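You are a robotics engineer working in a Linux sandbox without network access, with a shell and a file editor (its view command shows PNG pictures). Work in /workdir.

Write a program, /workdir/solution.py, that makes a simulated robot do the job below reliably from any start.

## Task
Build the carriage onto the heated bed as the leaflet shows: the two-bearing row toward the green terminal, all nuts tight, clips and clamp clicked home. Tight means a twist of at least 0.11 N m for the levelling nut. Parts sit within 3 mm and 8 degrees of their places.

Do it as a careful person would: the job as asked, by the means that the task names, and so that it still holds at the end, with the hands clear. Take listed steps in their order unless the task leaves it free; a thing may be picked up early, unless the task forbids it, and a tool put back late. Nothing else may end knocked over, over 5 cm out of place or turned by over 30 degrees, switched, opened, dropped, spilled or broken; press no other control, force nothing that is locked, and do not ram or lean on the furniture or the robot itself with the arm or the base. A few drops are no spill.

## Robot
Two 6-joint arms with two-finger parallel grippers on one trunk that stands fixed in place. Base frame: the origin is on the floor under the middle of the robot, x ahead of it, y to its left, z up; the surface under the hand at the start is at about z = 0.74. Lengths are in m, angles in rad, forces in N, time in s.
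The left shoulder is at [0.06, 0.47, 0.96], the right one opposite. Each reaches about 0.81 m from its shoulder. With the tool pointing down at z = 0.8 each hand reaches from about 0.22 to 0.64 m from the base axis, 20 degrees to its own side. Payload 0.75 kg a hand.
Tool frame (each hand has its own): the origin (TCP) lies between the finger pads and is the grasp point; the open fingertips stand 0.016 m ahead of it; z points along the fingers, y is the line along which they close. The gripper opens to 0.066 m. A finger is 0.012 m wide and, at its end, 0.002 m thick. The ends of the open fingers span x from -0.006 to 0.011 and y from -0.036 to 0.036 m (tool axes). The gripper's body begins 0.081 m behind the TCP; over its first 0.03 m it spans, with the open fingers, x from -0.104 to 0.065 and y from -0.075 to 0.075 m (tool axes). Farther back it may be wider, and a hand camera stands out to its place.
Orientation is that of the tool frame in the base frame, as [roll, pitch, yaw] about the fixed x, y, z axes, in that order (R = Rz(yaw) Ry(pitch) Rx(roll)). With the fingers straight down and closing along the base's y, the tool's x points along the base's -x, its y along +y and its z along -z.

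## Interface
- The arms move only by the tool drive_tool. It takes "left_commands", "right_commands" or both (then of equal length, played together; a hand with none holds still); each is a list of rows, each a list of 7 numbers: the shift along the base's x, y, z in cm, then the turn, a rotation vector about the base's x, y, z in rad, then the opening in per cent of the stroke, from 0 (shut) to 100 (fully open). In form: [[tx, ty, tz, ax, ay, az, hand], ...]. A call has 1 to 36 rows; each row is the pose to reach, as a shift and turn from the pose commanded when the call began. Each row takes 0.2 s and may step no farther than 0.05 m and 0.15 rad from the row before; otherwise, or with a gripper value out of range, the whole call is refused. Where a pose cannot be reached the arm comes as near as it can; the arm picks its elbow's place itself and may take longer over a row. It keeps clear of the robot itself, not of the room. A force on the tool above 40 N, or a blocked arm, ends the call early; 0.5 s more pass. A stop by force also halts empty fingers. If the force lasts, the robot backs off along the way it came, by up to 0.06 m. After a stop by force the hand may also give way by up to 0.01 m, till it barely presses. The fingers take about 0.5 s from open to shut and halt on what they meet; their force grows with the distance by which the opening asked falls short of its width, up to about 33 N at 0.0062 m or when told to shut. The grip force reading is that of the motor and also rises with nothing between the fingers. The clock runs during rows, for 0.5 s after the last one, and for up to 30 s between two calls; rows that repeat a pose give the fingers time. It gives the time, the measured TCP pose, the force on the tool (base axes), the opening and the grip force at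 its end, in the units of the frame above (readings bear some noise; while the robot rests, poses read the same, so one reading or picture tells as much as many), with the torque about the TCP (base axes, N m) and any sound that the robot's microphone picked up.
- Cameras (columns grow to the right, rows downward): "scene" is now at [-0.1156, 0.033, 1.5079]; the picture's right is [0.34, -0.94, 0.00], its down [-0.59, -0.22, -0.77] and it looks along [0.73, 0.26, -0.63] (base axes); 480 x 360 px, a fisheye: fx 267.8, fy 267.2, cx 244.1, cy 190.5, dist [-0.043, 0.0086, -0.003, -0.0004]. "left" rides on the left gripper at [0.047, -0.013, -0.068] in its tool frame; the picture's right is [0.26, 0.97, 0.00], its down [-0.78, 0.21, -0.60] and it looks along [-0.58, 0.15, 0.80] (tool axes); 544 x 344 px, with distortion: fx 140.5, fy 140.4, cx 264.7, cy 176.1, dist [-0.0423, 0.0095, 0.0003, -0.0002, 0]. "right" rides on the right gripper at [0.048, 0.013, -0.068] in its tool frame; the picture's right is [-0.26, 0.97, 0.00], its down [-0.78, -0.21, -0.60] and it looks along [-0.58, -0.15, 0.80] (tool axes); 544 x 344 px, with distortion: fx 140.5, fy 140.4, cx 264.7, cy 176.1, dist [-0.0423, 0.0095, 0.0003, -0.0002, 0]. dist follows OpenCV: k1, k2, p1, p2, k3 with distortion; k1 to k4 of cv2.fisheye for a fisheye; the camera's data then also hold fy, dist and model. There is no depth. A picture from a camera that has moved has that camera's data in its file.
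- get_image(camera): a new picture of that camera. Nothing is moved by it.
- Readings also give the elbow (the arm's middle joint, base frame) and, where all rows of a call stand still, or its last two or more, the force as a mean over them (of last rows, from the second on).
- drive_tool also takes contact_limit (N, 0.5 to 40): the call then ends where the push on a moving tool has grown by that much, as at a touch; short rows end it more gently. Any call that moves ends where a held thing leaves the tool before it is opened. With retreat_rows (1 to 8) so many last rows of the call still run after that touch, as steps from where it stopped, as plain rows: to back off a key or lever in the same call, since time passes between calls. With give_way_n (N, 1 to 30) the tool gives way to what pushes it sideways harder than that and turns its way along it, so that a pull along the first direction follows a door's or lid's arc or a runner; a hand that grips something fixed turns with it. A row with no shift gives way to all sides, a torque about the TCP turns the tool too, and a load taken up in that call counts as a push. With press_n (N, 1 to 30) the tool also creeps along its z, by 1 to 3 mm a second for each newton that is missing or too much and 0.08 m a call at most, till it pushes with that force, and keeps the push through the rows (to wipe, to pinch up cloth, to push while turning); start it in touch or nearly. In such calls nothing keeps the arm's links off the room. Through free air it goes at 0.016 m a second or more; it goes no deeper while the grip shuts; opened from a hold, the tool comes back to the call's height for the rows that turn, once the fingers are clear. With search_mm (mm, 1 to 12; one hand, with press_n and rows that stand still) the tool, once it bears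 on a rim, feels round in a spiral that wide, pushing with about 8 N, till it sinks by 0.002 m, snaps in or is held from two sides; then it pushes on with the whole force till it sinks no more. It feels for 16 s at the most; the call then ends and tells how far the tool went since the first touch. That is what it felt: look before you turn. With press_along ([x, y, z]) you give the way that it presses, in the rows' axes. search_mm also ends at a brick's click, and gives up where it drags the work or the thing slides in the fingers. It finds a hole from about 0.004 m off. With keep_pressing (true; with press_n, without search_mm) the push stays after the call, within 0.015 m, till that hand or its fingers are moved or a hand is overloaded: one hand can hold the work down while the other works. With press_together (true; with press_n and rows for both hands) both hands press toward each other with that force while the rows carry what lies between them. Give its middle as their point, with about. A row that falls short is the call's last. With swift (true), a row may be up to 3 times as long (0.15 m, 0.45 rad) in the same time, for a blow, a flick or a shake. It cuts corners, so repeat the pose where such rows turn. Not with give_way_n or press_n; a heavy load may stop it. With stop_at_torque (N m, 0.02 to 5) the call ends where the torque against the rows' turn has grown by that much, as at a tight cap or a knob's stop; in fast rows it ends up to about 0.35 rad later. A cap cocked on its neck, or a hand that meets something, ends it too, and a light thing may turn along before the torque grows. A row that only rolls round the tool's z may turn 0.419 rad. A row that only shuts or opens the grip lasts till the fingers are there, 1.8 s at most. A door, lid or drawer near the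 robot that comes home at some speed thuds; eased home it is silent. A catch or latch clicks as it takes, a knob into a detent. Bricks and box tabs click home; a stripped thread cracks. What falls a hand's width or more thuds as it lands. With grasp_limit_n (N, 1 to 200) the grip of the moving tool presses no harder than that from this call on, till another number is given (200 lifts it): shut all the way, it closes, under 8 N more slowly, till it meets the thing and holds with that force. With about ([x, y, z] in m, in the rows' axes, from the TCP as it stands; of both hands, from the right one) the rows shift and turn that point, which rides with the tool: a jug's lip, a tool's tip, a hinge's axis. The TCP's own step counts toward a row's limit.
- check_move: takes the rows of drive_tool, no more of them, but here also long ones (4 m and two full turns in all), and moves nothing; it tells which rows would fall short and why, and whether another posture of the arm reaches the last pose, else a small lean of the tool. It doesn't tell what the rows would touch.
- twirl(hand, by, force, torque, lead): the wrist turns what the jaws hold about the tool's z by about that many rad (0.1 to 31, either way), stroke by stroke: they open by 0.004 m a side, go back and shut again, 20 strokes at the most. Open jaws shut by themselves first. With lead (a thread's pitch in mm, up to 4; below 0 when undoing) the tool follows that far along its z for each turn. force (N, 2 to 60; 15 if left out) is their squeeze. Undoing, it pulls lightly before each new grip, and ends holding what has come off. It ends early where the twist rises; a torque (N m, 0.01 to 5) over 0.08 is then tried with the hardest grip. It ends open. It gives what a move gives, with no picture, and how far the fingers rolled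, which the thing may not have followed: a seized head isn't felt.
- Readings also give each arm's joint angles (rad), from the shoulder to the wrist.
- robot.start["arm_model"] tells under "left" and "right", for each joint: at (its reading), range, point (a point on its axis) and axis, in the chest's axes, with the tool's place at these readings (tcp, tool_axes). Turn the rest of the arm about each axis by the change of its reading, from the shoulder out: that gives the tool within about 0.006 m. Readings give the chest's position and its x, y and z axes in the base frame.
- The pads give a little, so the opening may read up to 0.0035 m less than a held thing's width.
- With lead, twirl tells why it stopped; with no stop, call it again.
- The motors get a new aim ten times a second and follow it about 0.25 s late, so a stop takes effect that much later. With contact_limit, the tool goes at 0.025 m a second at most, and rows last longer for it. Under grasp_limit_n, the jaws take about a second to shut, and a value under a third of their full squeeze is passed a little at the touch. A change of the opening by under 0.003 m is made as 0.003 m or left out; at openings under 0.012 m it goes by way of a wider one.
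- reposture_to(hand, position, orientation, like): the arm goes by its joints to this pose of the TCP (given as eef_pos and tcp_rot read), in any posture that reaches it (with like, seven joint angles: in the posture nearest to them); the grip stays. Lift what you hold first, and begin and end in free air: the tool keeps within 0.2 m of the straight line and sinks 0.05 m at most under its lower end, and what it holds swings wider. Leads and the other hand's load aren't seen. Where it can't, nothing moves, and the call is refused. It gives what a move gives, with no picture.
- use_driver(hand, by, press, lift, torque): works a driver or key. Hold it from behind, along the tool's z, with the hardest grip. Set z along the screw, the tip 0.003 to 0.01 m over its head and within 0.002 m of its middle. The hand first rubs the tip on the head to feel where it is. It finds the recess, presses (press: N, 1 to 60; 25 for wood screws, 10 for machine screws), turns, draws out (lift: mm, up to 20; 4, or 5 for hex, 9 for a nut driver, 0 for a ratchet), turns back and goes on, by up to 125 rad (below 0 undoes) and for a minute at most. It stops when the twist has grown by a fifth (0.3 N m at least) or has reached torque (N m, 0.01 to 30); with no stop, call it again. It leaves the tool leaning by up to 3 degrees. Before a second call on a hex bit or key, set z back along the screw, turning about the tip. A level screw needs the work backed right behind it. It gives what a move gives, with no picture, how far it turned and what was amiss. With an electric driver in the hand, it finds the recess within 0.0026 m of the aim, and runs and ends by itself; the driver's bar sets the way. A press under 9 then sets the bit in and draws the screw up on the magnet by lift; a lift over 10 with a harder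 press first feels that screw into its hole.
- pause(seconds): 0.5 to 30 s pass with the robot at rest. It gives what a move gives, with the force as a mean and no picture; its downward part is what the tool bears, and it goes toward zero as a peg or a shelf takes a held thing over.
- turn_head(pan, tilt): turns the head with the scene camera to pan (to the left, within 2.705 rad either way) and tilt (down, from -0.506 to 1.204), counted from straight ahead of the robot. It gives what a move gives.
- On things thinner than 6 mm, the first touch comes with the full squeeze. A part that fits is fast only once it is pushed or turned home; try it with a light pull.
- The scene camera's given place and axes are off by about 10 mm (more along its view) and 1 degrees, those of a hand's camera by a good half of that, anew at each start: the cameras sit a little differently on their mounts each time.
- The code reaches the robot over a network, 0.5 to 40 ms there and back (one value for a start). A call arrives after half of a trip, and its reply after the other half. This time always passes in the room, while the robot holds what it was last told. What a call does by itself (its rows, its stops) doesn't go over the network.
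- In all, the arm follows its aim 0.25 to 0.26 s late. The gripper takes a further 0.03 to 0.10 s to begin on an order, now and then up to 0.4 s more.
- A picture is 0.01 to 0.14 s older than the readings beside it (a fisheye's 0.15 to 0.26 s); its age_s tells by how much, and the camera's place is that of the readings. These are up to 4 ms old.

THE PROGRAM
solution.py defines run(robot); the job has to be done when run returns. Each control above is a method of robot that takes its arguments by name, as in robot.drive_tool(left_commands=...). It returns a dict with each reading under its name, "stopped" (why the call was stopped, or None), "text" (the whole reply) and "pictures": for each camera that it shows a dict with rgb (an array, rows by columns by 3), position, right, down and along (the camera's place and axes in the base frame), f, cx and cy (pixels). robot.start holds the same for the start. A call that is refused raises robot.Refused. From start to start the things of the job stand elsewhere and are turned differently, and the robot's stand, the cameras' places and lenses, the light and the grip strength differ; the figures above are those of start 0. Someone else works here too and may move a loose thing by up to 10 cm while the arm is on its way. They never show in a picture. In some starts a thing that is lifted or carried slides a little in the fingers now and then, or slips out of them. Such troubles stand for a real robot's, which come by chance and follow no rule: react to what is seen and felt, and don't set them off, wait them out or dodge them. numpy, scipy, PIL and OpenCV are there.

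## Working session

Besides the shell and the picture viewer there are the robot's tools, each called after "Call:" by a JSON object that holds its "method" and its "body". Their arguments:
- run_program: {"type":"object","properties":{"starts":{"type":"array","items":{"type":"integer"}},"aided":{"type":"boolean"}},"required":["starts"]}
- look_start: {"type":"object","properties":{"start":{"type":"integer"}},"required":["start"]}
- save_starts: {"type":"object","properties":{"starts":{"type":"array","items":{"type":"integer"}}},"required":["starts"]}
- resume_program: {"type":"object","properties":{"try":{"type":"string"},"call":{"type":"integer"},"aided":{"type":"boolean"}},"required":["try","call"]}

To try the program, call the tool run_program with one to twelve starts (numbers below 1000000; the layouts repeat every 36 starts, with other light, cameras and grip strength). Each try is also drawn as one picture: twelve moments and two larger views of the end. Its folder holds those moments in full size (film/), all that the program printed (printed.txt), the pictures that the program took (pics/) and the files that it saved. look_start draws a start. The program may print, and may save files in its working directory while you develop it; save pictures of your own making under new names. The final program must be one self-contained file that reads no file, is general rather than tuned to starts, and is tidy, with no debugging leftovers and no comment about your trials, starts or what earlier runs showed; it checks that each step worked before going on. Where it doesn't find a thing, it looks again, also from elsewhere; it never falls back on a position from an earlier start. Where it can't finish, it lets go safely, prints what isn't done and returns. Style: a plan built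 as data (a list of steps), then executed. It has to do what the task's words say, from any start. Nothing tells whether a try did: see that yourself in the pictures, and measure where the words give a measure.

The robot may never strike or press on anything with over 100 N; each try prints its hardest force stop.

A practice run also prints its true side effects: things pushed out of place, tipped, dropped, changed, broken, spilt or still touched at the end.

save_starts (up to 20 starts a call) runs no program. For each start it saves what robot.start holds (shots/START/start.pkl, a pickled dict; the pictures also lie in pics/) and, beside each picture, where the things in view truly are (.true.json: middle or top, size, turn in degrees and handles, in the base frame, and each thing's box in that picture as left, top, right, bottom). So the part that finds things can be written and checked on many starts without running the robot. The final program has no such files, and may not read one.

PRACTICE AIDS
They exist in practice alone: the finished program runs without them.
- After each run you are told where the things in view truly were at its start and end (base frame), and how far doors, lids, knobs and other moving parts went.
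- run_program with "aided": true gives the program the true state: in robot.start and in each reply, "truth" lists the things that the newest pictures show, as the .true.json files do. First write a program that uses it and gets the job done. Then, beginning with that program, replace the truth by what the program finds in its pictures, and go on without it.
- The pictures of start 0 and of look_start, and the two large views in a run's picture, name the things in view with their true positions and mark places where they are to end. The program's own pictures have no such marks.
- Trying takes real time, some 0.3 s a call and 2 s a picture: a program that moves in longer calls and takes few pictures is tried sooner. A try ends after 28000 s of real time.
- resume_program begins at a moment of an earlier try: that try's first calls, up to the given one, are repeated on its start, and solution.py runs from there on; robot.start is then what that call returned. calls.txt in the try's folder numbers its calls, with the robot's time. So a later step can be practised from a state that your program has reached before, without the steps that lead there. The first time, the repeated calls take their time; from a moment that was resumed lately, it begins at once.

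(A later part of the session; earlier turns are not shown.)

```bash
cd /workdir && cat src/b_pictures.py
```

```text
# ---------------------------------------------------------------- pictures

MAT_SIZE = np.array([0.38, 0.58])
GRID_STEP, GRID_MARGIN = 0.05, 0.0046
MAT_COLOUR = np.array([78.0, 114.0, 84.0])


def given_pose(picture):
    u, _, v = np.linalg.svd(np.array([picture[k] for k in ("right", "down", "along")], float).T)
    return Pose(picture["position"], u @ v)


class Shot:
    """A picture with its lens and the camera's pose."""

    def __init__(self, picture, pose=None, joints=None):
        self.raw = picture["rgb"].astype(np.float32)
        self.rgb = self.raw
        self.pose = pose or given_pose(picture)
        self.joints = joints
        self.fisheye = picture["model"] == "fisheye"
        self.f = np.array([picture["f"], picture["fy"]], float)
        self.c = np.array([picture["cx"], picture["cy"]], float) - 0.5
        self.dist = np.array(picture["dist"], float)
        self.size = np.array(self.raw.shape[1::-1])
        self.hidden = np.zeros(self.raw.shape[:2], bool)

    def project(self, points, pose=None):
        pose = pose or self.pose
        c = (points - pose.p) @ pose.R
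        n = np.clip(c[..., :2] / np.maximum(c[..., 2:], 1e-4), -4, 4)
        k, r2 = self.dist, (n * n).sum(-1, keepdims=True) + 1e-12
        if self.fisheye:
            a = np.arctan(np.sqrt(r2))
            n = n * a * (1 + k[0] * a ** 2 + k[1] * a ** 4 + k[2] * a ** 6 + k[3] * a ** 8) / np.sqrt(r2)
        else:
            p = k[[3, 2]]
            n = n * (1 + k[0] * r2 + k[1] * r2 ** 2 + 2 * (n * p).sum(-1, keepdims=True)) + p * r2
        return n * self.f + self.c

    def rays(self, uv):
        K = np.array([[self.f[0], 0, self.c[0]], [0, self.f[1], self.c[1]], [0, 0, 1]])
        uv = np.asarray(uv, float).reshape(-1, 1, 2)
        if self.fisheye:
            n = cv2.fisheye.undistortPoints(uv, K, self.dist)
        else:
            n = cv2.undistortPointsIter(uv, K, self.dist, None, None, (3, 40, 1e-7))
        return np.c_[n.reshape(-1, 2), np.ones(len(uv))] @ self.pose.R.T

    def on_plane(self, uv, z):
        d = self.rays(uv)
        return self.pose.p + d * (z - self.pose.p[2]) / np.minimum(d[:, 2:], -1e-3)

    def inside(self, uv, margin=2):
        return ((uv > margin) & (uv < self.size - 1 - margin)).all(-1)

    def hide(self, points):
        """Mark what a convex body covers."""
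        points = points[((points - self.pose.p) @ self.pose.R)[:, 2] > 0.004]
        mask, hull = self.hidden.astype(np.uint8), cv2.convexHull(np.round(self.project(points)).astype(np.int32))
        self.hidden = cv2.polylines(cv2.fillConvexPoly(mask, hull, 1), [hull], True, 1, 5) > 0

    def shows(self, points):
        uv = self.project(points)
        u, v = np.moveaxis(np.clip(np.round(uv), 0, self.size - 1).astype(int), -1, 0)
        return self.inside(uv) & ~self.hidden[v, u] & ((points - self.pose.p) @ self.pose.R[:, 2] > 0.01)

    @staticmethod
    def sample(image, uv):
        flat_uv = uv.reshape(-1, 2).astype(np.float32)
        count = len(flat_uv)
        padded = np.zeros((count // 512 + 1, 512, 2), np.float32)
        padded.reshape(-1, 2)[:count] = flat_uv
        out = cv2.remap(image, padded, None, cv2.INTER_LINEAR, borderMode=cv2.BORDER_REPLICATE)
        return out.reshape((-1,) + image.shape[2:])[:count].reshape(uv.shape[:-1] + image.shape[2:])

    def profiles(self, image, ends, reach, along=8):
        """Mean profiles of an image across short pieces of line, `ends` being (n, 2, 3)."""
        share = (np.arange(along)[:, None] + 0.5) / along
        uv = self.project(ends[:, :1] + share * (ends[:, 1:] - ends[:, :1]))
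        way = uv[:, -1] - uv[:, 0]
        normal = way[:, ::-1] * [-1, 1] / (norm(way)[:, None] + 1e-9)
        offsets = np.arange(-reach - 3, reach + 3.01, 0.5)
        spots = uv[:, :, None] + normal[:, None, None] * offsets[:, None]
        return self.sample(image, spots).mean(1), offsets, normal

    def balance(self, mat):
        """Scale the colours so that the mat has its reference colour; False if it is hardly seen."""
        x, y = np.meshgrid(np.arange(0.02, 0.37, 0.006), np.arange(0.02, 0.57, 0.006))
        uv = self.project(mat @ np.c_[x.ravel(), y.ravel(), 0 * x.ravel()])
        uv = uv[self.inside(uv)]
        colours = self.sample(cv2.GaussianBlur(self.raw, (0, 0), 1.5), uv)
        r, g, b = colours.T
        green = colours[(g > 1.08 * r) & (g > 1.05 * b) & (g > 35) & (g < 2.4 * r) & (b > 0.55 * r)]
        if len(green) < 60:
            return False
        gain = (MAT_COLOUR / np.median(green, 0)).astype(np.float32)
        self.rgb = self.raw * (gain + (gain.max() - gain) * np.clip((self.raw - 235) / 15, 0, 1))
        return True

    def mat_mask(self):
        smooth = cv2.GaussianBlur(self.rgb, (0, 0), 1.2) / MAT_COLOUR.astype(np.float32) + 0.02
        r, g, b = smooth.transpose(2, 0, 1)
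        return (np.abs(r / g - 1) < 0.16) & (np.abs(b / g - 1) < 0.14) & (g > 0.5) & (g < 1.6)


def peaks(response, offsets):
    """Sub-pixel offset, height and index of each row's peak, and whether it is a true peak."""
    rows = np.arange(len(response))
    j = 6 + np.argmax(response[:, 6:-6], 1)
    a, b, c = response[rows, j - 1], response[rows, j], response[rows, j + 1]
    shift = 0.25 * (a - c) / np.minimum(a - 2 * b + c, -1e-9)
    return offsets[j] + np.clip(shift, -0.25, 0.25), b, j, (b >= a) & (b >= c)


def pieces(a, b, length):
    """The line from a to b cut into pieces of about that length, as (n, 2, 3)."""
    points = np.linspace(a, b, max(1, int(round(norm(np.subtract(b, a)) / length))) + 1)
    return np.stack([points[:-1], points[1:]], 1)


def outline(corners, length):
    return np.concatenate([pieces(a, b, length) for a, b in zip(corners, np.roll(corners, -1, 0))])


class Marks:
    """Where pieces of a model's lines were found in one picture."""

    def __init__(self, shot, points, world, offset, normal, weight=1.0):
        self.shot, self.points, self.normal = shot, points, normal
        self.weight = np.broadcast_to(weight, offset.shape)
        self.uv = shot.project(world) + offset[:, None] * normal

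    def errors(self, pose, camera=None):
        miss = self.shot.project(pose @ self.points, camera) - self.uv
        return (miss * self.normal).sum(1) * self.weight


def solve(errors, x, spread, scale, rounds=6):
    """Robust Gauss-Newton; x has a prior of that spread around zero."""
    x = np.array(x, float)
    for _ in range(rounds):
        r = errors(x)
        J = np.stack([(errors(x + 1e-5 * e) - r) / 1e-5 for e in np.eye(len(x))], 1)
        w = 1 / (1 + (r / scale) ** 2) / scale ** 2
        H = J.T @ (J * w[:, None]) + np.diag(1 / np.square(spread))
        step = np.linalg.solve(H, -J.T @ (r * w) - x / np.square(spread))
        x += step
        if np.abs(step).max() < 1e-5:
            break
    return x, np.linalg.inv(H)


# ---------------------------------------------------------------- the mat as a gauge for the arms

MAT_BORDER = outline(np.array([[0, 0, 0], [1, 0, 0], [1, 1, 0], [0, 1, 0]]) * [*MAT_SIZE, 0], 0.02)
MAT_GRID = np.concatenate(
    [pieces((x, 0.0171, 0), (x, 0.5671, 0), 0.025) for x in GRID_MARGIN + GRID_STEP * np.arange(1, 8)]
    + [pieces((0.0171, y, 0), (0.3671, y, 0), 0.025) for y in GRID_MARGIN + GRID_STEP * np.arange(1, 12)])


def in_view(shot, pose, ends, farthest, shortest=5):
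    world = pose @ ends
    uv = shot.project(world)
    keep = (shot.inside(uv, 4).all(1) & (norm(world.mean(1) - shot.pose.p) < farthest)
            & (norm(uv[:, 1] - uv[:, 0]) > shortest))
    return ends[keep], world[keep]


def border_marks(shot, mat, reach):
    """The mat's edge against the wooden table."""
    ends, world = in_view(shot, mat, MAT_BORDER, 0.45, 3)
    colours, offsets, normal = shot.profiles(shot.rgb, world, reach)
    inward = shot.project(world.mean(1) * 0.99 + 0.01 * (mat @ [*MAT_SIZE / 2, 0])) - shot.project(world.mean(1))
    flip = (inward * normal).sum(1) > 0
    colours[flip], normal[flip] = colours[flip, ::-1], -normal[flip]
    r, g, b = np.moveaxis(colours + 1, 2, 0)
    is_mat = (g > 1.2 * r) & (g > 1.15 * b) & (g > 50)
    is_wood = (r > 1.05 * g) & (r < 1.6 * g) & (g > 1.25 * b) & (r > 120)
    response = gaussian_filter1d(r, 1.5, order=1) * np.roll(is_mat, 6, 1) * np.roll(is_wood, -5, 1)
    offset, height, _, found = peaks(response, offsets)
    k = found & (height > 4)
    return Marks(shot, ends[k].mean(1), world[k].mean(1), offset[k], normal[k], 0.4)


def grid_marks(shot, mat, reach):
    """The faint lines printed on the mat."""
    if not hasattr(shot, "ridges"):
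        clear = cv2.erode(shot.mat_mask().astype(np.uint8), np.ones((5, 5))).astype(np.float32)
        level = np.log(shot.rgb.sum(2) + 10)
        around = cv2.GaussianBlur(level * clear, (0, 0), 3.5) / (cv2.GaussianBlur(clear, (0, 0), 3.5) + 1e-6)
        shot.ridges = np.dstack([(level - around) * clear, clear])
    ends, world = in_view(shot, mat, MAT_GRID, 0.26, 8)
    both, offsets, normal = shot.profiles(shot.ridges, world, reach, 24)
    offset, height, j, found = peaks(gaussian_filter1d(both[..., 0], 1.8), offsets)
    clear = np.take_along_axis(both[..., 1], j[:, None] + np.arange(-4, 5), 1).min(1) > 0.75
    k = found & clear & (height > 0.005)
    return Marks(shot, ends[k].mean(1), world[k].mean(1), offset[k], normal[k], np.minimum(height[k] / 0.02, 1))


def find_mat(shot):
    """The mat's pose from a scene picture, to a centimetre or two, or None."""
    step = 0.004
    x, y = np.meshgrid(np.arange(0.1, 0.9, step), np.arange(-0.6, 0.6, step), indexing="ij")
    r, g, b = np.moveaxis(shot.sample(shot.raw, shot.project(np.dstack([x, y, 0 * x + TABLE]))), 2, 0)
    green = ((g > 1.12 * r) & (g > 1.08 * b) & (g > 35)).astype(np.float32)
    best = (0.2, None)
    size = np.round(MAT_SIZE / step).astype(int)
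    for yaw in np.radians(np.arange(-12, 13, 2)):
        turn = cv2.getRotationMatrix2D((green.shape[1] / 2, green.shape[0] / 2), -np.degrees(yaw), 1)
        turned = cv2.warpAffine(green, turn, green.shape[::-1])
        fill = cv2.matchTemplate(turned, np.ones(size, np.float32), cv2.TM_CCORR) / size.prod()
        if fill.max() > best[0]:
            rows, cols = np.nonzero(fill > 0.997 * fill.max())
            col, row = cv2.invertAffineTransform(turn) @ [cols.mean(), rows.mean(), 1]
            best = (fill.max(), flat(0.1 + (row - 0.5) * step, -0.6 + (col - 0.5) * step, yaw))
    return best[1]


class Calibration:
    """An arm's joint offsets, its sag, its stand's lean and its camera's seat on the hand."""

    SPREAD = np.r_[0.02, 0.01, 0.01, 0.05, 0.05, 0.05, [0.008] * 3, 0.005, 0.005, 0.012,
                   0.005, 0.005, [0.002] * 3, 0.003, 0.003]

    def __init__(self, side, picture, tool):
        self.side, self.nominal = side, tool.inv() @ given_pose(picture)
        self.set(np.zeros(len(self.SPREAD)))

    def set(self, x):
        self.x = x
        self.mount = Pose(self.nominal.p + self.nominal.R @ x[9:12], self.nominal.R @ rot_of(x[6:9]))
        self.stand = Pose().turned([x[12], x[13], 0], SHOULDER[self.side]).shifted(x[14:17])

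    def offsets(self, q):
        load = np.sin([q[1] + 0.2, q[1] + q[2]])
        return self.x[:6] + [0, self.x[17] * load[0], self.x[18] * load[1], 0, 0, 0]

    def tool(self, joints):
        return self.stand @ forward(self.side, joints + self.offsets(joints))

    def camera(self, joints):
        return self.tool(joints) @ self.mount

    def joints_for(self, pose):
        q = inverse(self.side, self.stand.inv() @ pose)
        return None if q is None else q - self.offsets(q)


def calibrate(rigs, shots, rough_mat, reaches=(45, 25, 12, 6, 5, 3, 2, 2)):
    """Fit the arms' calibrations and the mat's pose to the mat's lines; gives the mat and the share that fits."""
    spread = np.concatenate([rig.SPREAD for rig in rigs] + [[0.03, 0.03, 0.05]])

    def unpack(x):
        for rig, part in zip(rigs, np.split(x[:-3], len(rigs))):
            rig.set(part)
        return flat(*(rough_mat.p[:2] + x[-3:-1]), rough_mat.yaw + x[-1])

    def errors(x):
        mat = unpack(x)
        return np.concatenate([m.errors(mat, rig.camera(m.shot.joints)) for rig, m in marks])

    x = np.concatenate([rig.x for rig in rigs] + [np.zeros(3)])
    for reach in reaches:
        mat, marks = unpack(x), []
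        for rig in rigs:
            for shot in shots[rig.side]:
                shot.pose = rig.camera(shot.joints)
                if reach > 10:
                    shot.balance(mat)
                marks.append((rig, border_marks(shot, mat, reach)))
                if reach < 6:
                    marks.append((rig, grid_marks(shot, mat, reach)))
        x, covariance = solve(errors, x, spread, max(0.25, reach / 10), 4)
    good = np.abs(errors(x)) < 0.5
    return unpack(x), good.mean() if good.sum() > 200 else 0.0, covariance
```

```bash
cd /workdir && cat src/c_parts.py
```

```text
# ---------------------------------------------------------------- shapes of the small parts

def prism(section, low, high, axis=2, tone=1.0):
    """Faces (corners in mm, tone) of an anticlockwise section drawn out along an axis."""
    rings = [np.roll(np.c_[section, np.full(len(section), z)], axis + 1, 1) for z in (low, high)]
    sides = [np.array([rings[0][i - 1], rings[0][i], rings[1][i], rings[1][i - 1]]) for i in range(len(section))]
    return [(face, tone) for face in [rings[0][::-1], rings[1]] + sides]


def disc(radius, count=16, lobes=0.0):
    a = np.arange(count) * 2 * np.pi / count
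    return np.c_[np.cos(a), np.sin(a)] * (radius + lobes * np.cos(12 * a))[:, None]


def rectangle(x0, x1, y0, y1):
    return np.array([[x0, y0], [x1, y0], [x1, y1], [x0, y1]], float)


def cloud(faces, step=3.0):
    """Points (m) along the faces' edges and diagonals."""
    lines = [(a, b) for face, _ in faces for i, a in enumerate(face) for b in (face[i - 1], face.mean(0))]
    points = np.concatenate([np.linspace(a, b, int(norm(b - a) / step) + 2) for a, b in lines])
    return points[np.unique(np.round(points / step * 1.5), axis=0, return_index=True)[1]] / 1000


def redness(rgb):
    r, g, b = np.moveaxis(rgb, -1, 0)
    return r - 1.35 * g


def tealness(rgb):
    r, g, b = np.moveaxis(rgb, -1, 0)
    return np.minimum((g + b) / 2 - 1.45 * r, 4 * g - 3.6 * b)


def yellowness(rgb):
    r, g, b = np.moveaxis(rgb, -1, 0)
    return np.minimum(r, 3 * g - 2 * r) - 1.5 * b


def greyness(rgb):
    r, g, b = np.moveaxis(rgb, -1, 0)
    return 4 * np.minimum(b - 0.76 * g, r - 0.84 * g)


class Kind:
    """A kind of small part: its faces and colour, and the ways it can lie on the table."""

    def __init__(self, name, count, colour, faces, marks, rests):
        self.name, self.count, self.colour = name, count, colour
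        self.points = cloud(faces)
        self.radius = norm(self.points).max()
        self.rests = [Pose((0, 0, TABLE - (self.points @ R[2]).min()), R) for R in map(rot_of, rests)]
        self.layers = np.r_[np.zeros(len(faces)), np.ones(len(marks))]
        faces, tones = zip(*(faces + marks))
        self.corners = np.concatenate(faces) / 1000
        self.splits = np.cumsum([len(face) for face in faces])[:-1]
        self.middles = np.array([face.mean(0) for face in faces]) / 1000
        normals = np.array([np.cross(face, np.roll(face, -1, 0)).sum(0) for face in faces])
        self.normals = normals / norm(normals)[:, None]
        shades = np.eye(len(faces)) if colour is greyness else np.c_[np.ones(len(faces)), self.normals] * np.c_[list(tones)]
        self.paints = np.pad(np.c_[np.ones(len(faces)), shades], ((1, 0), (0, 0))).astype(np.float32)

    def draw(self, shot, pose, corner, size, fine=4):
        """The part in a window of a picture: per pixel its cover, then the terms of its shading."""
        rays = self.middles - pose.inv() @ shot.pose.p
        uv = np.round(((shot.project(pose @ self.corners) - corner + 0.5) * fine - 0.5) * 16).astype(np.int32)
        outlines = np.split(uv, self.splits)
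        labels = np.zeros((size[1] * fine, size[0] * fine), np.uint8)
        for i in np.argsort(self.layers - norm(rays)):
            if rays[i] @ self.normals[i] < 0:
                cv2.fillPoly(labels, [outlines[i]], int(i) + 1, cv2.LINE_8, 4)
        return cv2.resize(self.paints.take(labels, 0), tuple(size), interpolation=cv2.INTER_AREA)


QUARTER = np.pi / 2
CLIP_SECTION = np.array([[14.5, -12], [14.5, 12], [-14.5, 12], [-14.5, -12], [-13, -12], [-11, -10], [-11, 8],
                         [11, 8], [11, -10], [13, -12]])
SPACER = Kind("spacer", 4, redness, prism(disc(7.5), -9, 9), prism(disc(2.75, 8), -9, 9, tone=0.1)[:2],
              [(0, 0, 0), (0, QUARTER, 0)])
NUT = Kind("nut", 4, redness, prism(disc(7), -8.5, -1.5) + prism(disc(18.9, 24), -1.5, 8.5),
           prism(disc(4, 8), -8.5, 8.5, tone=0.0)[:2], [(0, 0, 0), (0, np.pi, 0)])
BEARING = Kind("bearing", 3, greyness, prism(disc(7.5), -22.5, 22.5, 0), prism(disc(6, 8), -22.5, 22.5, 0, 0.0)[:2],
               [(0, 0, 0), (0, QUARTER, 0)])
CLIP = Kind("clip", 3, tealness, prism(CLIP_SECTION, -7, 7, 0), [],
            [(0, QUARTER, 0), (0, 0, 0), (0, np.pi, 0), (QUARTER, 0, 0)])
CLAMP = Kind("clamp", 1, yellowness, prism(rectangle(-15, 15, -6, 6), -9, 9),
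             prism(rectangle(-9, 9, -3.5, 3.5), -9, 0, tone=0.4)[:1] + prism(rectangle(-15, 15, -1.5, 1.5), 0, 9, tone=0.4)[1:2]
             + prism(rectangle(-1.5, 1.5, 2, 9), -15, 15, 0, 0.4)[:2],
             [(QUARTER, 0, 0), (0, 0, 0), (0, np.pi, 0), (0, QUARTER, 0)])
KINDS = [NUT, SPACER, CLIP, CLAMP, BEARING]


# ---------------------------------------------------------------- finding the small parts

def blurred(image, sigma):
    return cv2.GaussianBlur(image.astype(np.float32), (0, 0), sigma).reshape(image.shape)


class Window:
    """The surroundings of a part in one picture, to be compared with drawings of it."""

    def __init__(self, kind, shot, pose, blur, margin):
        uv = shot.project(pose @ kind.corners)
        margin = int(margin * shot.f[0] / norm(pose.p - shot.pose.p) + 3)
        self.kind, self.shot, self.blur = kind, shot, blur
        self.corner = np.clip(np.floor(uv.min(0)) - margin, 0, shot.size - 4).astype(int)
        end = np.clip(np.ceil(uv.max(0)) + margin + 1, self.corner + 4, shot.size).astype(int)
        self.size, cut = end - self.corner, np.s_[self.corner[1]:end[1], self.corner[0]:end[0]]
        hull = cv2.convexHull(np.round(uv - self.corner).astype(np.int32))
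        inner = cv2.fillConvexPoly(np.zeros(self.size[::-1], np.uint8), hull, 1)
        score = kind.colour(shot.rgb[cut])
        if kind is BEARING:
            self.image, around, seen = shot.rgb[cut], cv2.erode(1 - inner, np.ones((3, 3))), ~shot.hidden[cut]
        else:
            self.image, around = score[..., None], cv2.dilate(score, np.ones((3, 3))) < 0
            seen = ~shot.hidden[cut] | (cv2.erode(score, np.ones((3, 3))) > 12)
        weight = [blurred(around[..., None] * a, 2) + 1e-3 * blurred(around[..., None] * a, 9) for a in (self.image, 1)]
        self.back = weight[0] / (weight[1] + 1e-9)
        self.shown = (seen * inner).sum() / max(cv2.contourArea(hull), inner.sum(), 1)
        self.used = (seen & (cv2.polylines(inner, [hull], True, 1, 2 * margin) > 0))[..., None]
        self.energy = (self.compare(self.back) ** 2).sum()
        self.scale = np.sqrt(self.energy + 20 * self.used.sum() + 1)

    def compare(self, drawn):
        return blurred((np.maximum(drawn, 0) - np.maximum(self.image, 0)) * self.used, self.blur).ravel()

    def errors(self, pose):
        drawn = blurred(self.kind.draw(self.shot, pose, self.corner, self.size), 0.7 if self.kind is BEARING else 1.0)
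        behind = (1 - drawn[..., :1]) * self.back
        used = self.used[..., 0] & (drawn[..., 0] > 0.3)
        A = drawn[used, 1:].astype(float)
        shading = np.linalg.solve(A.T @ A + 0.5 * np.eye(A.shape[1]), A.T @ (self.image - behind)[used])
        return self.compare(drawn[..., 1:] @ shading + behind) / self.scale

    def agreement(self, pose):
        return (self.energy / self.scale ** 2 - (self.errors(pose) ** 2).sum()) / max(self.energy / self.scale ** 2, 0.7)


def match(kind, shots, pose, motions, stages=((2.0, 0.008), (1.2, 0.005), (0.7, 0.003), (0.7, 0.003))):
    """Move the pose by the motions (rows of shift and turn) until the drawn part fits; gives it and the fit, 0 to 1."""
    def moved(x):
        twist = x @ motions
        return pose.turned(twist[3:]).shifted(twist[:3])

    windows = []
    for blur, margin in stages:
        windows = [w for w in (Window(kind, s, pose, blur, margin) for s in shots) if w.shown > 0.3]
        if not windows:
            return pose, 0.0

        def errors(x):
            return np.concatenate([w.errors(moved(x)) for w in windows])

        steps = np.eye(len(motions)) * 0.0005 * blur / (norm(motions[:, :3]) + kind.radius * norm(motions[:, 3:]))
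        J = np.stack([(errors(e) - errors(-e)) / 2 for e in steps], 1)
        x = np.linalg.solve(J.T @ J + 1e-5 * np.eye(len(steps)), -J.T @ errors(0 * steps[0]))
        pose = moved(np.clip(x, -4, 4) @ steps)
    return pose, np.median([w.agreement(pose) for w in windows])


def clearest(shots, point, radius, count, farthest=0.3):
    """The nearest pictures that show a ball round the point."""
    ball = point + radius * np.r_[np.eye(3), -np.eye(3)[:2], np.zeros((1, 3))]
    near = [s for s in shots if norm(s.pose.p - point) < farthest and s.shows(ball).all()]
    return sorted(near, key=lambda s: norm(s.pose.p - point))[:count]


def on_table_motions(kind, pose):
    spins = kind in (SPACER, NUT) and abs(pose.R[2, 2]) > 0.9 or kind is BEARING and abs(pose.R[2, 0]) > 0.9
    return np.eye(6)[[0, 1] if spins else [0, 1, 5]]


def recognise(kind, shots, spot, rests):
    """The best fitting pose of a part near a spot, and its fit."""
    shots = clearest(shots, np.r_[spot, rests[0].p[2]], 0.7 * kind.radius, 4)
    if not shots:
        return None, 0.0
    tried = []
    for rest in rests:
        turns = 1 if len(on_table_motions(kind, rest)) == 2 else 16
        poses = [flat(*spot, a, 0) @ rest for a in np.arange(turns) * 2 * np.pi / turns]
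        windows = [Window(kind, s, poses[0], 1.5, 0.012) for s in shots]
        poses.sort(key=lambda pose: -sum(w.agreement(pose) for w in windows))
        tried += [match(kind, shots, pose, on_table_motions(kind, rest)) for pose in poses[:4]]
    return max(tried, key=lambda t: t[1])


class Map:
    """A grid over the table, for pictures laid flat on a level plane."""

    STEP = 0.002
    X, Y = np.meshgrid(np.arange(0.16, 0.84, STEP), np.arange(-0.56, 0.56, STEP), indexing="ij")
    XY = np.dstack([X, Y])

    @staticmethod
    def mosaic(shots, z, farthest=0.3):
        """Each cell's median colour over the pictures that show it; the mat's colour where none does."""
        points, layers = np.dstack([Map.XY, 0 * Map.X + z]), []
        for shot in shots:
            near = norm(points - shot.pose.p) < min(farthest, 2.2 * (shot.pose.p[2] - z))
            near[near] = shot.shows(points[near])
            layers.append(np.full(points.shape, 999, np.float32))
            layers[-1][near] = shot.sample(shot.rgb, shot.project(points[near]))
        layers = np.sort(layers, 0)
        count = (layers < 999).sum(0)[None]
        middle = sum(np.take_along_axis(layers, i, 0)[0] for i in ((count - 1) // 2, count // 2)) / 2
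        return np.where(count[0] > 0, middle, MAT_COLOUR).astype(np.float32), count[0, ..., 0] > 0


def find_parts(kind, shots, mosaic, region, known, rests=None, least=0.8):
    """Poses of the parts of a kind that lie in a region of the map, apart from known ones; best first."""
    blobs = cv2.GaussianBlur(np.clip(kind.colour(mosaic), 0, 30), (0, 0), 0.55 * kind.radius / Map.STEP) * region
    for point, radius in known:
        blobs[norm(Map.XY - point[:2]) < radius] = 0
    found = []
    for _ in range(kind.count + 6):
        if blobs.max() < (14 if kind is NUT else 2.5):
            break
        spot = Map.XY.reshape(-1, 2)[np.argmax(blobs)]
        blobs[norm(Map.XY - spot) < 1.5 * kind.radius] = 0
        pose, fit = recognise(kind, shots, spot, rests or kind.rests[:1])
        if fit > least and all(norm((pose.p - other.p)[:2]) > 0.8 * kind.radius for other, _ in found):
            found.append((pose, fit))
    return sorted(found, key=lambda t: -t[1])


# ---------------------------------------------------------------- the bed, the plate and the bearings' rack

SCREWS = np.array([[-0.07, -0.07, 0], [0.07, -0.07, 0], [0.07, 0.07, 0], [-0.07, 0.07, 0]])
CRADLES = np.array([[-0.03, 0.031, 0], [0.03, 0.031, 0], [0, -0.031, 0]])
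TERMINAL = rectangle(-15, 15, 70, 82)
H_OUTLINE = np.array([[57, -47.5], [57, -83], [83, -83], [83, 83], [57, 83], [57, 47.5]])
CROSS_OUTLINE = np.array([[10, -11], [10, -4], [26, -4], [26, 4], [10, 4], [10, 11]])


def greenness(rgb):
    r, g, b = np.moveaxis(rgb, -1, 0)
    return np.minimum(g - 1.7 * b, g - 1.5 * r)


def lightness(rgb):
    return np.clip(greyness(rgb) / 20, 0, 1) * np.clip((rgb[..., 1] - 85) / 25, 0, 1)


def darkness(rgb):
    return np.clip(greyness(rgb) / 8 + 0.5, 0, 1) * np.clip((115 - rgb[..., 1]) / 25, 0, 1)


class Board:
    """A flat thing: patches (outline in mm, colour test, weight) to find it by, and edges to fit it by."""

    def __init__(self, name, top, patches, edges):
        self.name, self.top, self.patches = name, top, patches
        self.edges = np.concatenate([outline(np.c_[corners, np.full(len(corners), z)] / 1000, 0.012) for corners, z in edges])

    def locate(self, mosaic, region):
        """The best matching place in a mosaic, and how well it matches (0 to 1)."""
        tests = {test: test(mosaic).clip(0, 1).astype(np.float32) for _, test, _ in self.patches}
        best, half = (None, 0.0), 68
        for yaw in np.radians(np.arange(0, 360, 4)):
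            stencils = {test: np.zeros((2 * half + 1,) * 2, np.float32) for test in tests}
            for corners, test, weight in self.patches:
                cells = (corners @ rot_z(yaw)[:2, :2].T / 1000 / Map.STEP + half)[:, ::-1]
                cv2.fillPoly(stencils[test], [np.round(cells * 16).astype(np.int32)], weight, cv2.LINE_8, 4)
            total = sum(stencil.clip(0).sum() for stencil in stencils.values())
            fit = sum(cv2.filter2D(tests[t], -1, stencils[t], borderType=cv2.BORDER_CONSTANT) for t in tests) * region / total
            if fit.max() > best[1]:
                best = (flat(*Map.XY.reshape(-1, 2)[np.argmax(fit)], yaw, self.top), fit.max())
        return best

    def marks(self, shot, pose, reach):
        """Where the picture shows the edges that face away from the camera or lie right under it."""
        ends, world = in_view(shot, pose, self.edges, 0.26, 3)
        outward = np.cross(world[:, 1] - world[:, 0], pose.R[:, 2])
        facing = ((shot.pose.p - world[:, 0]) * outward).sum(1) / norm(outward) / norm(shot.pose.p - world[:, 0])
        keep = shot.shows(world).all(1)
        ends, world, facing = ends[keep], world[keep], facing[keep]
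        colours, offsets, normal = shot.profiles(np.sqrt(shot.rgb + 10), world, reach)
        offset, height, _, found = peaks(norm(gaussian_filter1d(colours, 1.5, axis=1, order=1)), offsets)
        weight = np.minimum(height / 0.6, 1) * np.where(facing < 0.1, 1, 0.25)
        k = found & (height > 0.2)
        return Marks(shot, ends[k].mean(1), world[k].mean(1), offset[k], normal[k], weight[k])

    def fit(self, shots, pose, spread, reaches=(9, 5, 3, 2)):
        """Refine a pose within a spread (shift, turn); gives it and the share of the edges in view that fit."""
        def moved(x):
            return pose.turned(x[3:]).shifted(x[:3])

        def errors(x):
            return np.concatenate([m.errors(moved(x)) for m in marks])

        x = np.zeros(6)
        for reach in reaches:
            marks = [self.marks(shot, moved(x), reach) for shot in shots]
            if sum(len(m.uv) for m in marks) < 12:
                return pose, 0.0
            x, self.cov = solve(errors, x, np.maximum(spread, 1e-6), max(0.3, reach / 8), 4)
        self.last = marks
        expected = sum(shot.shows(in_view(shot, moved(x), self.edges, 0.26, 3)[1]).all(1).sum() for shot in shots)
        return moved(x), (np.abs(errors(x)) < 0.6).sum() / expected


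PLATE_OUTLINE = np.r_[H_OUTLINE, -H_OUTLINE]
CRADLE_OUTLINES = [np.r_[CROSS_OUTLINE, -CROSS_OUTLINE] + 1000 * c[:2] for c in CRADLES]
BED = Board("bed", TABLE + 0.003,
            [(rectangle(-96, 96, -96, 96), darkness, -1), (rectangle(-90, 90, -90, 90), darkness, 1), (TERMINAL, greenness, 10)],
            [(rectangle(-90, 90, -90, 90), 0)])
PLATE = Board("plate", TABLE + 0.0172,
              [(rectangle(-89, 89, -89, 89), lightness, -0.5), (PLATE_OUTLINE, lightness, 1)]
              + [(c, lightness, -2) for c in CRADLE_OUTLINES] + [(c, darkness, 4) for c in CRADLE_OUTLINES],
              [(PLATE_OUTLINE, 0)])
RACK = Board("rack", TABLE + 0.0045,
             [(rectangle(-68, 68, -34, 34), lightness, -1), (rectangle(-56, 56, -20, 20), lightness, 1)]
             + [(rectangle(x - 7, x + 7, -22, 22), lightness, 1) for x in (-40, 0, 40)],
             [(rectangle(-56, 56, -20, 20), 0)])
LEVEL = np.array([0.01, 0.01, 0, 0, 0, 0.1])
```

```bash
cd /workdir && cat src/d_arm.py dev/harness.py dev/x.py dev/e10.py
```

```text
# ---------------------------------------------------------------- moving an arm

STROKE = 0.066
PLAY = np.array([3.5, 12.0, 8.0, 2.0, 3.0, 5.5]) * 1e-3      # half of each joint's dead band


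FINGER = np.array([[16, -3, 9, 2], [0, -11, 11, 8], [-20, -18, 15, 16.5], [-48, -26, 26, 25], [-76, -28, 28, 30]])


def finger(opening, sign):
    """Points on a finger's edges in the tool's frame; FINGER holds z, least x, greatest x and thickness in mm."""
    z = np.arange(16, -77, -4.0)
    x0, x1, thick = (np.interp(-z, -FINGER[:, 0], FINGER[:, i]) for i in (1, 2, 3))
    return np.concatenate([np.c_[x0 + a * (x1 - x0), sign * (500 * opening + b * thick), z]
                           for a in (0, 0.25, 0.5, 0.75, 1) for b in (0, 1)]) / 1000


class Trouble(Exception):
    """A step did not work out."""


def jacobian(side, q):
    here = forward(side, q)
    steps = [forward(side, q + 1e-6 * e) for e in np.eye(6)]
    return np.array([np.r_[s.p - here.p, (s.R @ here.R.T)[[2, 0, 1], [1, 2, 0]]] for s in steps]).T / 1e-6


def sag(q):
    """How far its own weight pulls each joint off its aim."""
    fore = rot_y(q[1] + q[2])
    wrist = fore @ rot_z(q[3])
    hand = wrist @ rot_y(q[4]) @ rot_z(q[5])
    along, across = np.cross(UP, hand[:, 2]), np.cross(UP, hand[:, 0])
    return 1e-3 * np.array([0, 27.1 * np.sin(q[1] + 0.196) + 4.0 * fore[0, 2], 9.4 * fore[0, 2] + 1.5 * along[1],
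                            (6.4 * along + 2.1 * across) @ fore[:, 2], (4.4 * along + 1.5 * across) @ wrist[:, 1],
                            -16.5 * across @ hand[:, 2]])


class Arm:
    """One arm, steered in true poses through its calibration and the sag and play of its joints."""

    def __init__(self, robot, side):
        self.robot, self.side = robot, side
        self.rig = Calibration(side, robot.start["pictures"][side], read_pose(robot.start, side))
        self.opening, self.play, self.bias = STROKE, np.zeros(6), np.zeros(3)
        self.take(robot.start)
        self.aim = inverse(side, Pose(forward(side, self.joints - sag(self.joints)).p, DOWN))

    def take(self, reply):
        self.reply = reply
        q = inverse(self.side, read_pose(reply, self.side))
        if q is None:
            mirror = -1 if self.side == "left" else 1
            q = np.array(reply[self.side + "_joint angles"])[[0, 1, 3, 4, 5, 6]] * [mirror, 1, 1, mirror, 1, mirror]
        self.joints = q
        self.width = reply[self.side + "_width"]

    @property
    def pose(self):
        return self.rig.tool(self.joints)

    def slack(self, pose):
        """How far the joints stay from their limits at this pose; negative if it is out of reach."""
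        q = self.rig.joints_for(pose)
        if q is None:
            return -1.0
        return min((q - JOINT_LOW).min(), (JOINT_HIGH - q).min(), q[4] - 0.25)

    def drive(self, aims, **options):
        """Send the joint aims as rows of one call."""
        start, rows = forward(self.side, self.aim), []
        for q in aims:
            pose = forward(self.side, q)
            rows.append([*(100 * (pose.p - start.p)), *vector_of(pose.R @ start.R.T).round(7),
                         100 * min(1.0, self.opening / STROKE)])
        self.take(self.robot.drive_tool(**{self.side + "_commands": rows}, **options))
        self.aim = aims[-1].copy()
        if "is now the measured one" in self.reply["text"]:
            self.aim, self.play = self.joints.copy(), np.clip(sag(self.joints), -PLAY, PLAY)
        return self.reply["stopped"]

    def route(self, start, goal, step):
        """Joint values along a straight line, rolling the hand the way its joint allows."""
        first = self.rig.joints_for(start)
        if first is None or self.rig.joints_for(goal) is None:
            raise Trouble("a pose is out of reach")
        axis = np.cross(start.R[:, 2], goal.R[:, 2])
        swing = axis / (norm(axis) + 1e-12) * np.arctan2(norm(axis), start.R[:, 2] @ goal.R[:, 2])
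        short = Pose(R=(rot_of(swing) @ start.R).T @ goal.R).yaw
        for roll in (short, short - np.sign(short) * 2 * np.pi):
            count = int(max(1, np.ceil(norm(goal.p - start.p) / step), np.ceil(np.hypot(norm(swing), roll) / 0.11)))
            path = [first] + [self.rig.joints_for(Pose(start.p + s * (goal.p - start.p),
                                                       rot_of(s * swing) @ start.R @ rot_z(s * roll)))
                              for s in np.arange(1, count + 1) / count]
            if all(q is not None for q in path) and np.abs(np.diff(path, axis=0)).max() < 1.5:
                return path[1:]
        first, last = self.joints, self.rig.joints_for(goal)
        count = int(np.ceil(np.abs(last - first).sum() / 0.11 + norm(goal.p - start.p) / step))
        return list(np.linspace(first, last, count + 1)[1:])

    def follow(self, path, rest=0, **options):
        """Run along joint values, taking up each joint's play where it turns back."""
        here, aims = self.aim + sag(self.aim) - self.play, []
        for q in path:
            self.play, here = np.clip(self.play + 6 * (q - here), -PLAY, PLAY), q
            aims.append(q - sag(q) + self.play)
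        aims += aims[-1:] * rest
        for i in range(0, len(aims), 36):
            if self.drive(aims[i:i + 36], **options):
                return self.reply["stopped"]
        return None

    def move(self, *goals, step=0.03, rest=0):
        """Through free air along straight lines."""
        path, start = [], self.pose
        for goal in goals:
            path, start = path + self.route(start, goal, step), goal
        stopped = self.follow(path, rest)
        if stopped:
            raise Trouble(f"the {self.side} arm was stopped: {stopped}")

    def miss(self, goal):
        pose = self.pose
        return goal.p - pose.p, vector_of(goal.R @ pose.R.T)

    def dip(self, goal, run_up=0.008):
        """Come down on the goal, each joint from the same side every time; gives how far the tool is short of it."""
        heights = np.r_[run_up + 0.006, np.linspace(run_up, 0, int(np.ceil(run_up / 0.006)) + 1)]
        path = [self.rig.joints_for(goal.shifted(self.bias).raised(h)) for h in heights]
        if any(q is None for q in path):
            raise Trouble("a pose is out of reach")
        path[0] = path[0] - [0.008, 0, 0.01 * np.sign(path[-1][2] - path[-2][2]), 0.006, 0, 0.01]
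        self.follow(self.route(self.pose, self.rig.tool(path[0]), 0.03) + path)
        return goal.p - self.pose.p

    def rehearse(self, goal, times=1):
        """Dip in free air to learn the bias that the next dips have to make up for."""
        self.bias = np.zeros(3)
        for i in range(times):
            self.bias = self.bias + self.dip(goal) / (i + 1)

    def grip(self, opening, force=None):
        self.opening = opening
        self.drive([self.aim], **({} if force is None else {"grasp_limit_n": force}))
        return self.width

    def look(self):
        picture = self.robot.get_image(camera=self.side)["pictures"][self.side]
        shot = Shot(picture, self.rig.camera(self.joints), self.joints)
        for sign in (-1, 1):
            shot.hide(self.pose @ finger(self.width, sign))
        return shot
# ---- development harness
import pickle, time, os
np.set_printoptions(precision=4, suppress=True, linewidth=170)
class Rec:
    def __init__(s, robot, n0=0):
        s.r=robot; s.start=robot.start; s.Refused=robot.Refused; s.log=[]; s.n=n0; s.truth=robot.start.get('truth'); s.t0=time.time(); s.npic=0
    def __getattr__(s, name):
        if name.startswith('__'): raise AttributeError(name)
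        def call(**kw):
            t=time.time(); r=getattr(s.r,name)(**kw); s.n+=1
            if r.get('truth'): s.truth=r['truth']
            s.log.append((s.n,name,kw,r,time.time()-t)); return r
        return call
    def save(s):
        pickle.dump((s.start,s.log),open('rec.pkl','wb'))
        for n in set(l[1] for l in s.log):
            t=[l[4] for l in s.log if l[1]==n]; say('time',n,len(t),round(sum(t),1))
        print('real',round(time.time()-s.t0))
def say(*a):
    with open('say.txt','a') as f: print(*a,file=f)
def show(arm,goal,tag=''):
    d,r=arm.miss(goal); say(f'[{arm.robot.n}] {tag} {arm.side[0]} at',(arm.pose.p*1000).round(1),'miss',(d*1000).round(1),np.degrees(r).round(1),'lag',((arm.aim-arm.joints)*1000).round(0),'F',arm.reply[arm.side+'_ft_force'],'w',arm.width,arm.reply['stopped'] or '',arm.reply.get('sound',''))
import base64
def restore(robot):
    n,st,extra=pickle.loads(base64.b64decode(CK)); robot.n=n; arms={}
    for s,d in st.items():
        a=Arm.__new__(Arm); a.__dict__.update({k:v for k,v in d.items() if k not in('x','nom')}); a.robot=robot
        a.rig=Calibration.__new__(Calibration); a.rig.side=s; a.rig.nominal=Pose(*d['nom']); a.rig.set(d['x']); a.take(robot.start); arms[s]=a
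    return arms,extra
def checkpoint(robot,arms,name,**extra):
    st={s:{k:v for k,v in a.__dict__.items() if k not in('robot','rig','reply')}|{'x':a.rig.x,'nom':(a.rig.nominal.p,a.rig.nominal.R)} for s,a in arms.items()}
    pickle.dump((robot.n,st,extra),open(f'ck_{name}.pkl','wb'));print('checkpoint',name,robot.n)
def true(robot,name):
    return [(t['centre'],t['yaw'],t['tilt']) for t in robot.truth if name in t['name']]
PARK={'left':tool_pose((0.30,0.45,0.95),0),'right':tool_pose((0.30,-0.45,0.95),0)}
def mm(v): return (np.array(v)*1000).round(1)
def see(arm):
    s=arm.look();s.balance(MAT);return s
def grasp(point,yaw,lean=0,floor=TABLE+0.003,at=(0.0015,0,0.006)):
    g=tool_pose(point,yaw,lean);g=g.shifted(-g.R@at)
    return g.raised(max(0,floor-(g@finger(0.02,1))[:,2].min()))
def pick(arm,kind,pose,gof,width,force=None,motions=None):
    arm.opening=min(STROKE,width+0.024)
    g=gof(pose);arm.move(g.raised(0.07));arm.rehearse(g.raised(0.035))
    pose,f=match(kind,[see(arm)],pose,on_table_motions(kind,pose))
    g2=gof(pose);say('hover',kind.name,round(f,2),mm(g2.p-g.p),true(arm.robot,kind.name)[:0]);g=g2
    arm.dip(g,0.024);show(arm,g,'down')
    w=arm.grip(0,force);show(arm,g,'gripped');h0=arm.pose.inv()@pose
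    arm.move(arm.pose.raised(0.05),rest=1);h,f=inhand(arm,kind,h0,motions);say('inhand',mm(h0.p),mm(h.p),round(f,2),np.degrees(vector_of(h.R@h0.R.T)).round(1),w)
    return h
def inhand(arm,kind,h,motions=None):
    T=arm.pose;h=Pose(h.p*[1,0,1],h.R)
    M=np.array([np.r_[np.cross(T.R[:,1],UP),0,0,0],np.r_[T.R[:,1],0,0,0]]) if motions is None else motions(T)
    p,f=match(kind,[see(arm)],T@h,M);return T.inv()@p,f
def text(arm): say('   TEXT',' | '.join(l for l in arm.reply['text'].split('\n') if not l.startswith(('left_','right_','chest','head','clock'))))
def near(robot,name,p):
    t=[t for t in robot.truth if name in t['name']]
    if not t: return None
    t=min(t,key=lambda t:norm(np.array(t['centre'])-p));return t['centre'],t['yaw'],t['tilt']
def radial(side,p): d=p-SHOULDER[side];return np.arctan2(d[1],d[0])

def insert(arm,tool,contact,offs=((0,0),(1.5,0),(-1.5,0),(0,1.5),(0,-1.5),(2,2),(-2,-2),(2,-2),(-2,2)),past=0.006):
    """tool(z): pose with the part z above its seat"""
    for o in offs:
        g=tool(contact-past).shifted(np.r_[o,0]/1000);m=arm.dip(g,past+0.004);show(arm,g,f'tap {o}')
        if m[2]>-0.0025: return g
def lower(arm,g,dz,step=0.005):
    g=g.raised(-dz);arm.follow(arm.route(arm.rig.tool(arm.aim+sag(arm.aim)-arm.play),g.shifted(arm.bias),step));show(arm,g,'lower');return g
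def run(robot):
    global MAT
    robot=Rec(robot)
    try:
        arms,extra=restore(robot);MAT=flat(*extra['mat']);L,R=arms['left'],arms['right']
        bed=flat(0.4903,0.0352,np.radians(-94),BED.top);sc=bed@SCREWS;say(sc)
        jobs=[(L,(0.337,0.082),(0.43,0.11),0,0,0),(L,(0.314,0.139),(0.57,0.10),0.35,0.003,1),(L,(0.384,0.313),(0.56,-0.04),0.75,0,0),(L,(0.297,0.311),(0.42,-0.03),0.3,-0.002,2)]
        for arm,p,t,lean,off,mode in jobs:
            i=np.argmin(norm(sc[:,:2]-t));P=flat(*p,0,0)@SPACER.rests[0]
            h=pick(arm,SPACER,P,lambda P:grasp(P.p,radial(arm.side,P.p),lean),0.015)
            def tool(z):
                g=tool_pose((0,0,0),radial(arm.side,sc[i]),lean);return g.shifted(bed@SCREWS[i]+[off,0,z+0.009]-g@h.p)
            arm.move(arm.pose.raised(0.03),tool(0.07));arm.rehearse(tool(0.043),2);say('bias',mm(arm.bias))
            s=see(arm);b,f=BED.fit([s],bed,LEVEL*0.3,(3,2));say('bed',mm(b@SCREWS[i]-bed@SCREWS[i]),round(f,2),mm(np.sqrt(np.diag(BED.cov))))
            if f>0.5: bed=b
            g=insert(arm,tool,0.037)
            lower(arm,g,0.031)
            h2,f=inhand(arm,SPACER,h);say('truth',near(robot,'spacer',sc[i]),true(robot,'bed'),mm(arm.pose@h.p),mm(h2.p-h.p),f)
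            arm.grip(0.03);arm.move(arm.pose.raised(0.07))
        checkpoint(robot,arms,'sp',mat=extra['mat'])
        P=flat(0.5573,0.2433,np.radians(-98.6),PLATE.top);L.opening=0.016
        yaw=P.yaw;say(radial('left',P.p),yaw)
        g=tool_pose(P.p,yaw,0.25);g=g.shifted(-g.R@[0.003,0,0.016]);g=g.raised(P.p[2]+0.001-(g@finger(0.004,1))[:,2].min())
        L.move(g.raised(0.08));L.rehearse(g.raised(0.022),2);s=see(L);P2,f=PLATE.fit([s],P,LEVEL*0.3,(4,2));say('plate',mm(P2.p-P.p),f,mm(np.sqrt(np.diag(PLATE.cov))))
        g=g.shifted(P2.p-P.p);P=P2
        L.dip(g,0.014);show(L,g,'down');see(L);L.grip(0);show(L,g,'grip');h=L.pose.inv()@P
        for k in range(2):
            L.move(L.pose.raised(0.025),step=0.01,rest=1);show(L,g,'lift');s=see(L)
            P2,f=PLATE.fit([s],L.pose@h,[0.003,0.003,0.002,0.05,0.05,0.05],(9,5,3,2));say('held',mm((L.pose.inv()@P2).p-h.p),np.degrees(vector_of(P2.R@P.R.T)).round(2),f,mm(np.sqrt(np.diag(PLATE.cov))),true(robot,'plate'))
        h=L.pose.inv()@P2
        checkpoint(robot,arms,'held',mat=extra['mat'],h=(h.p,h.R))
    finally: robot.save()
```

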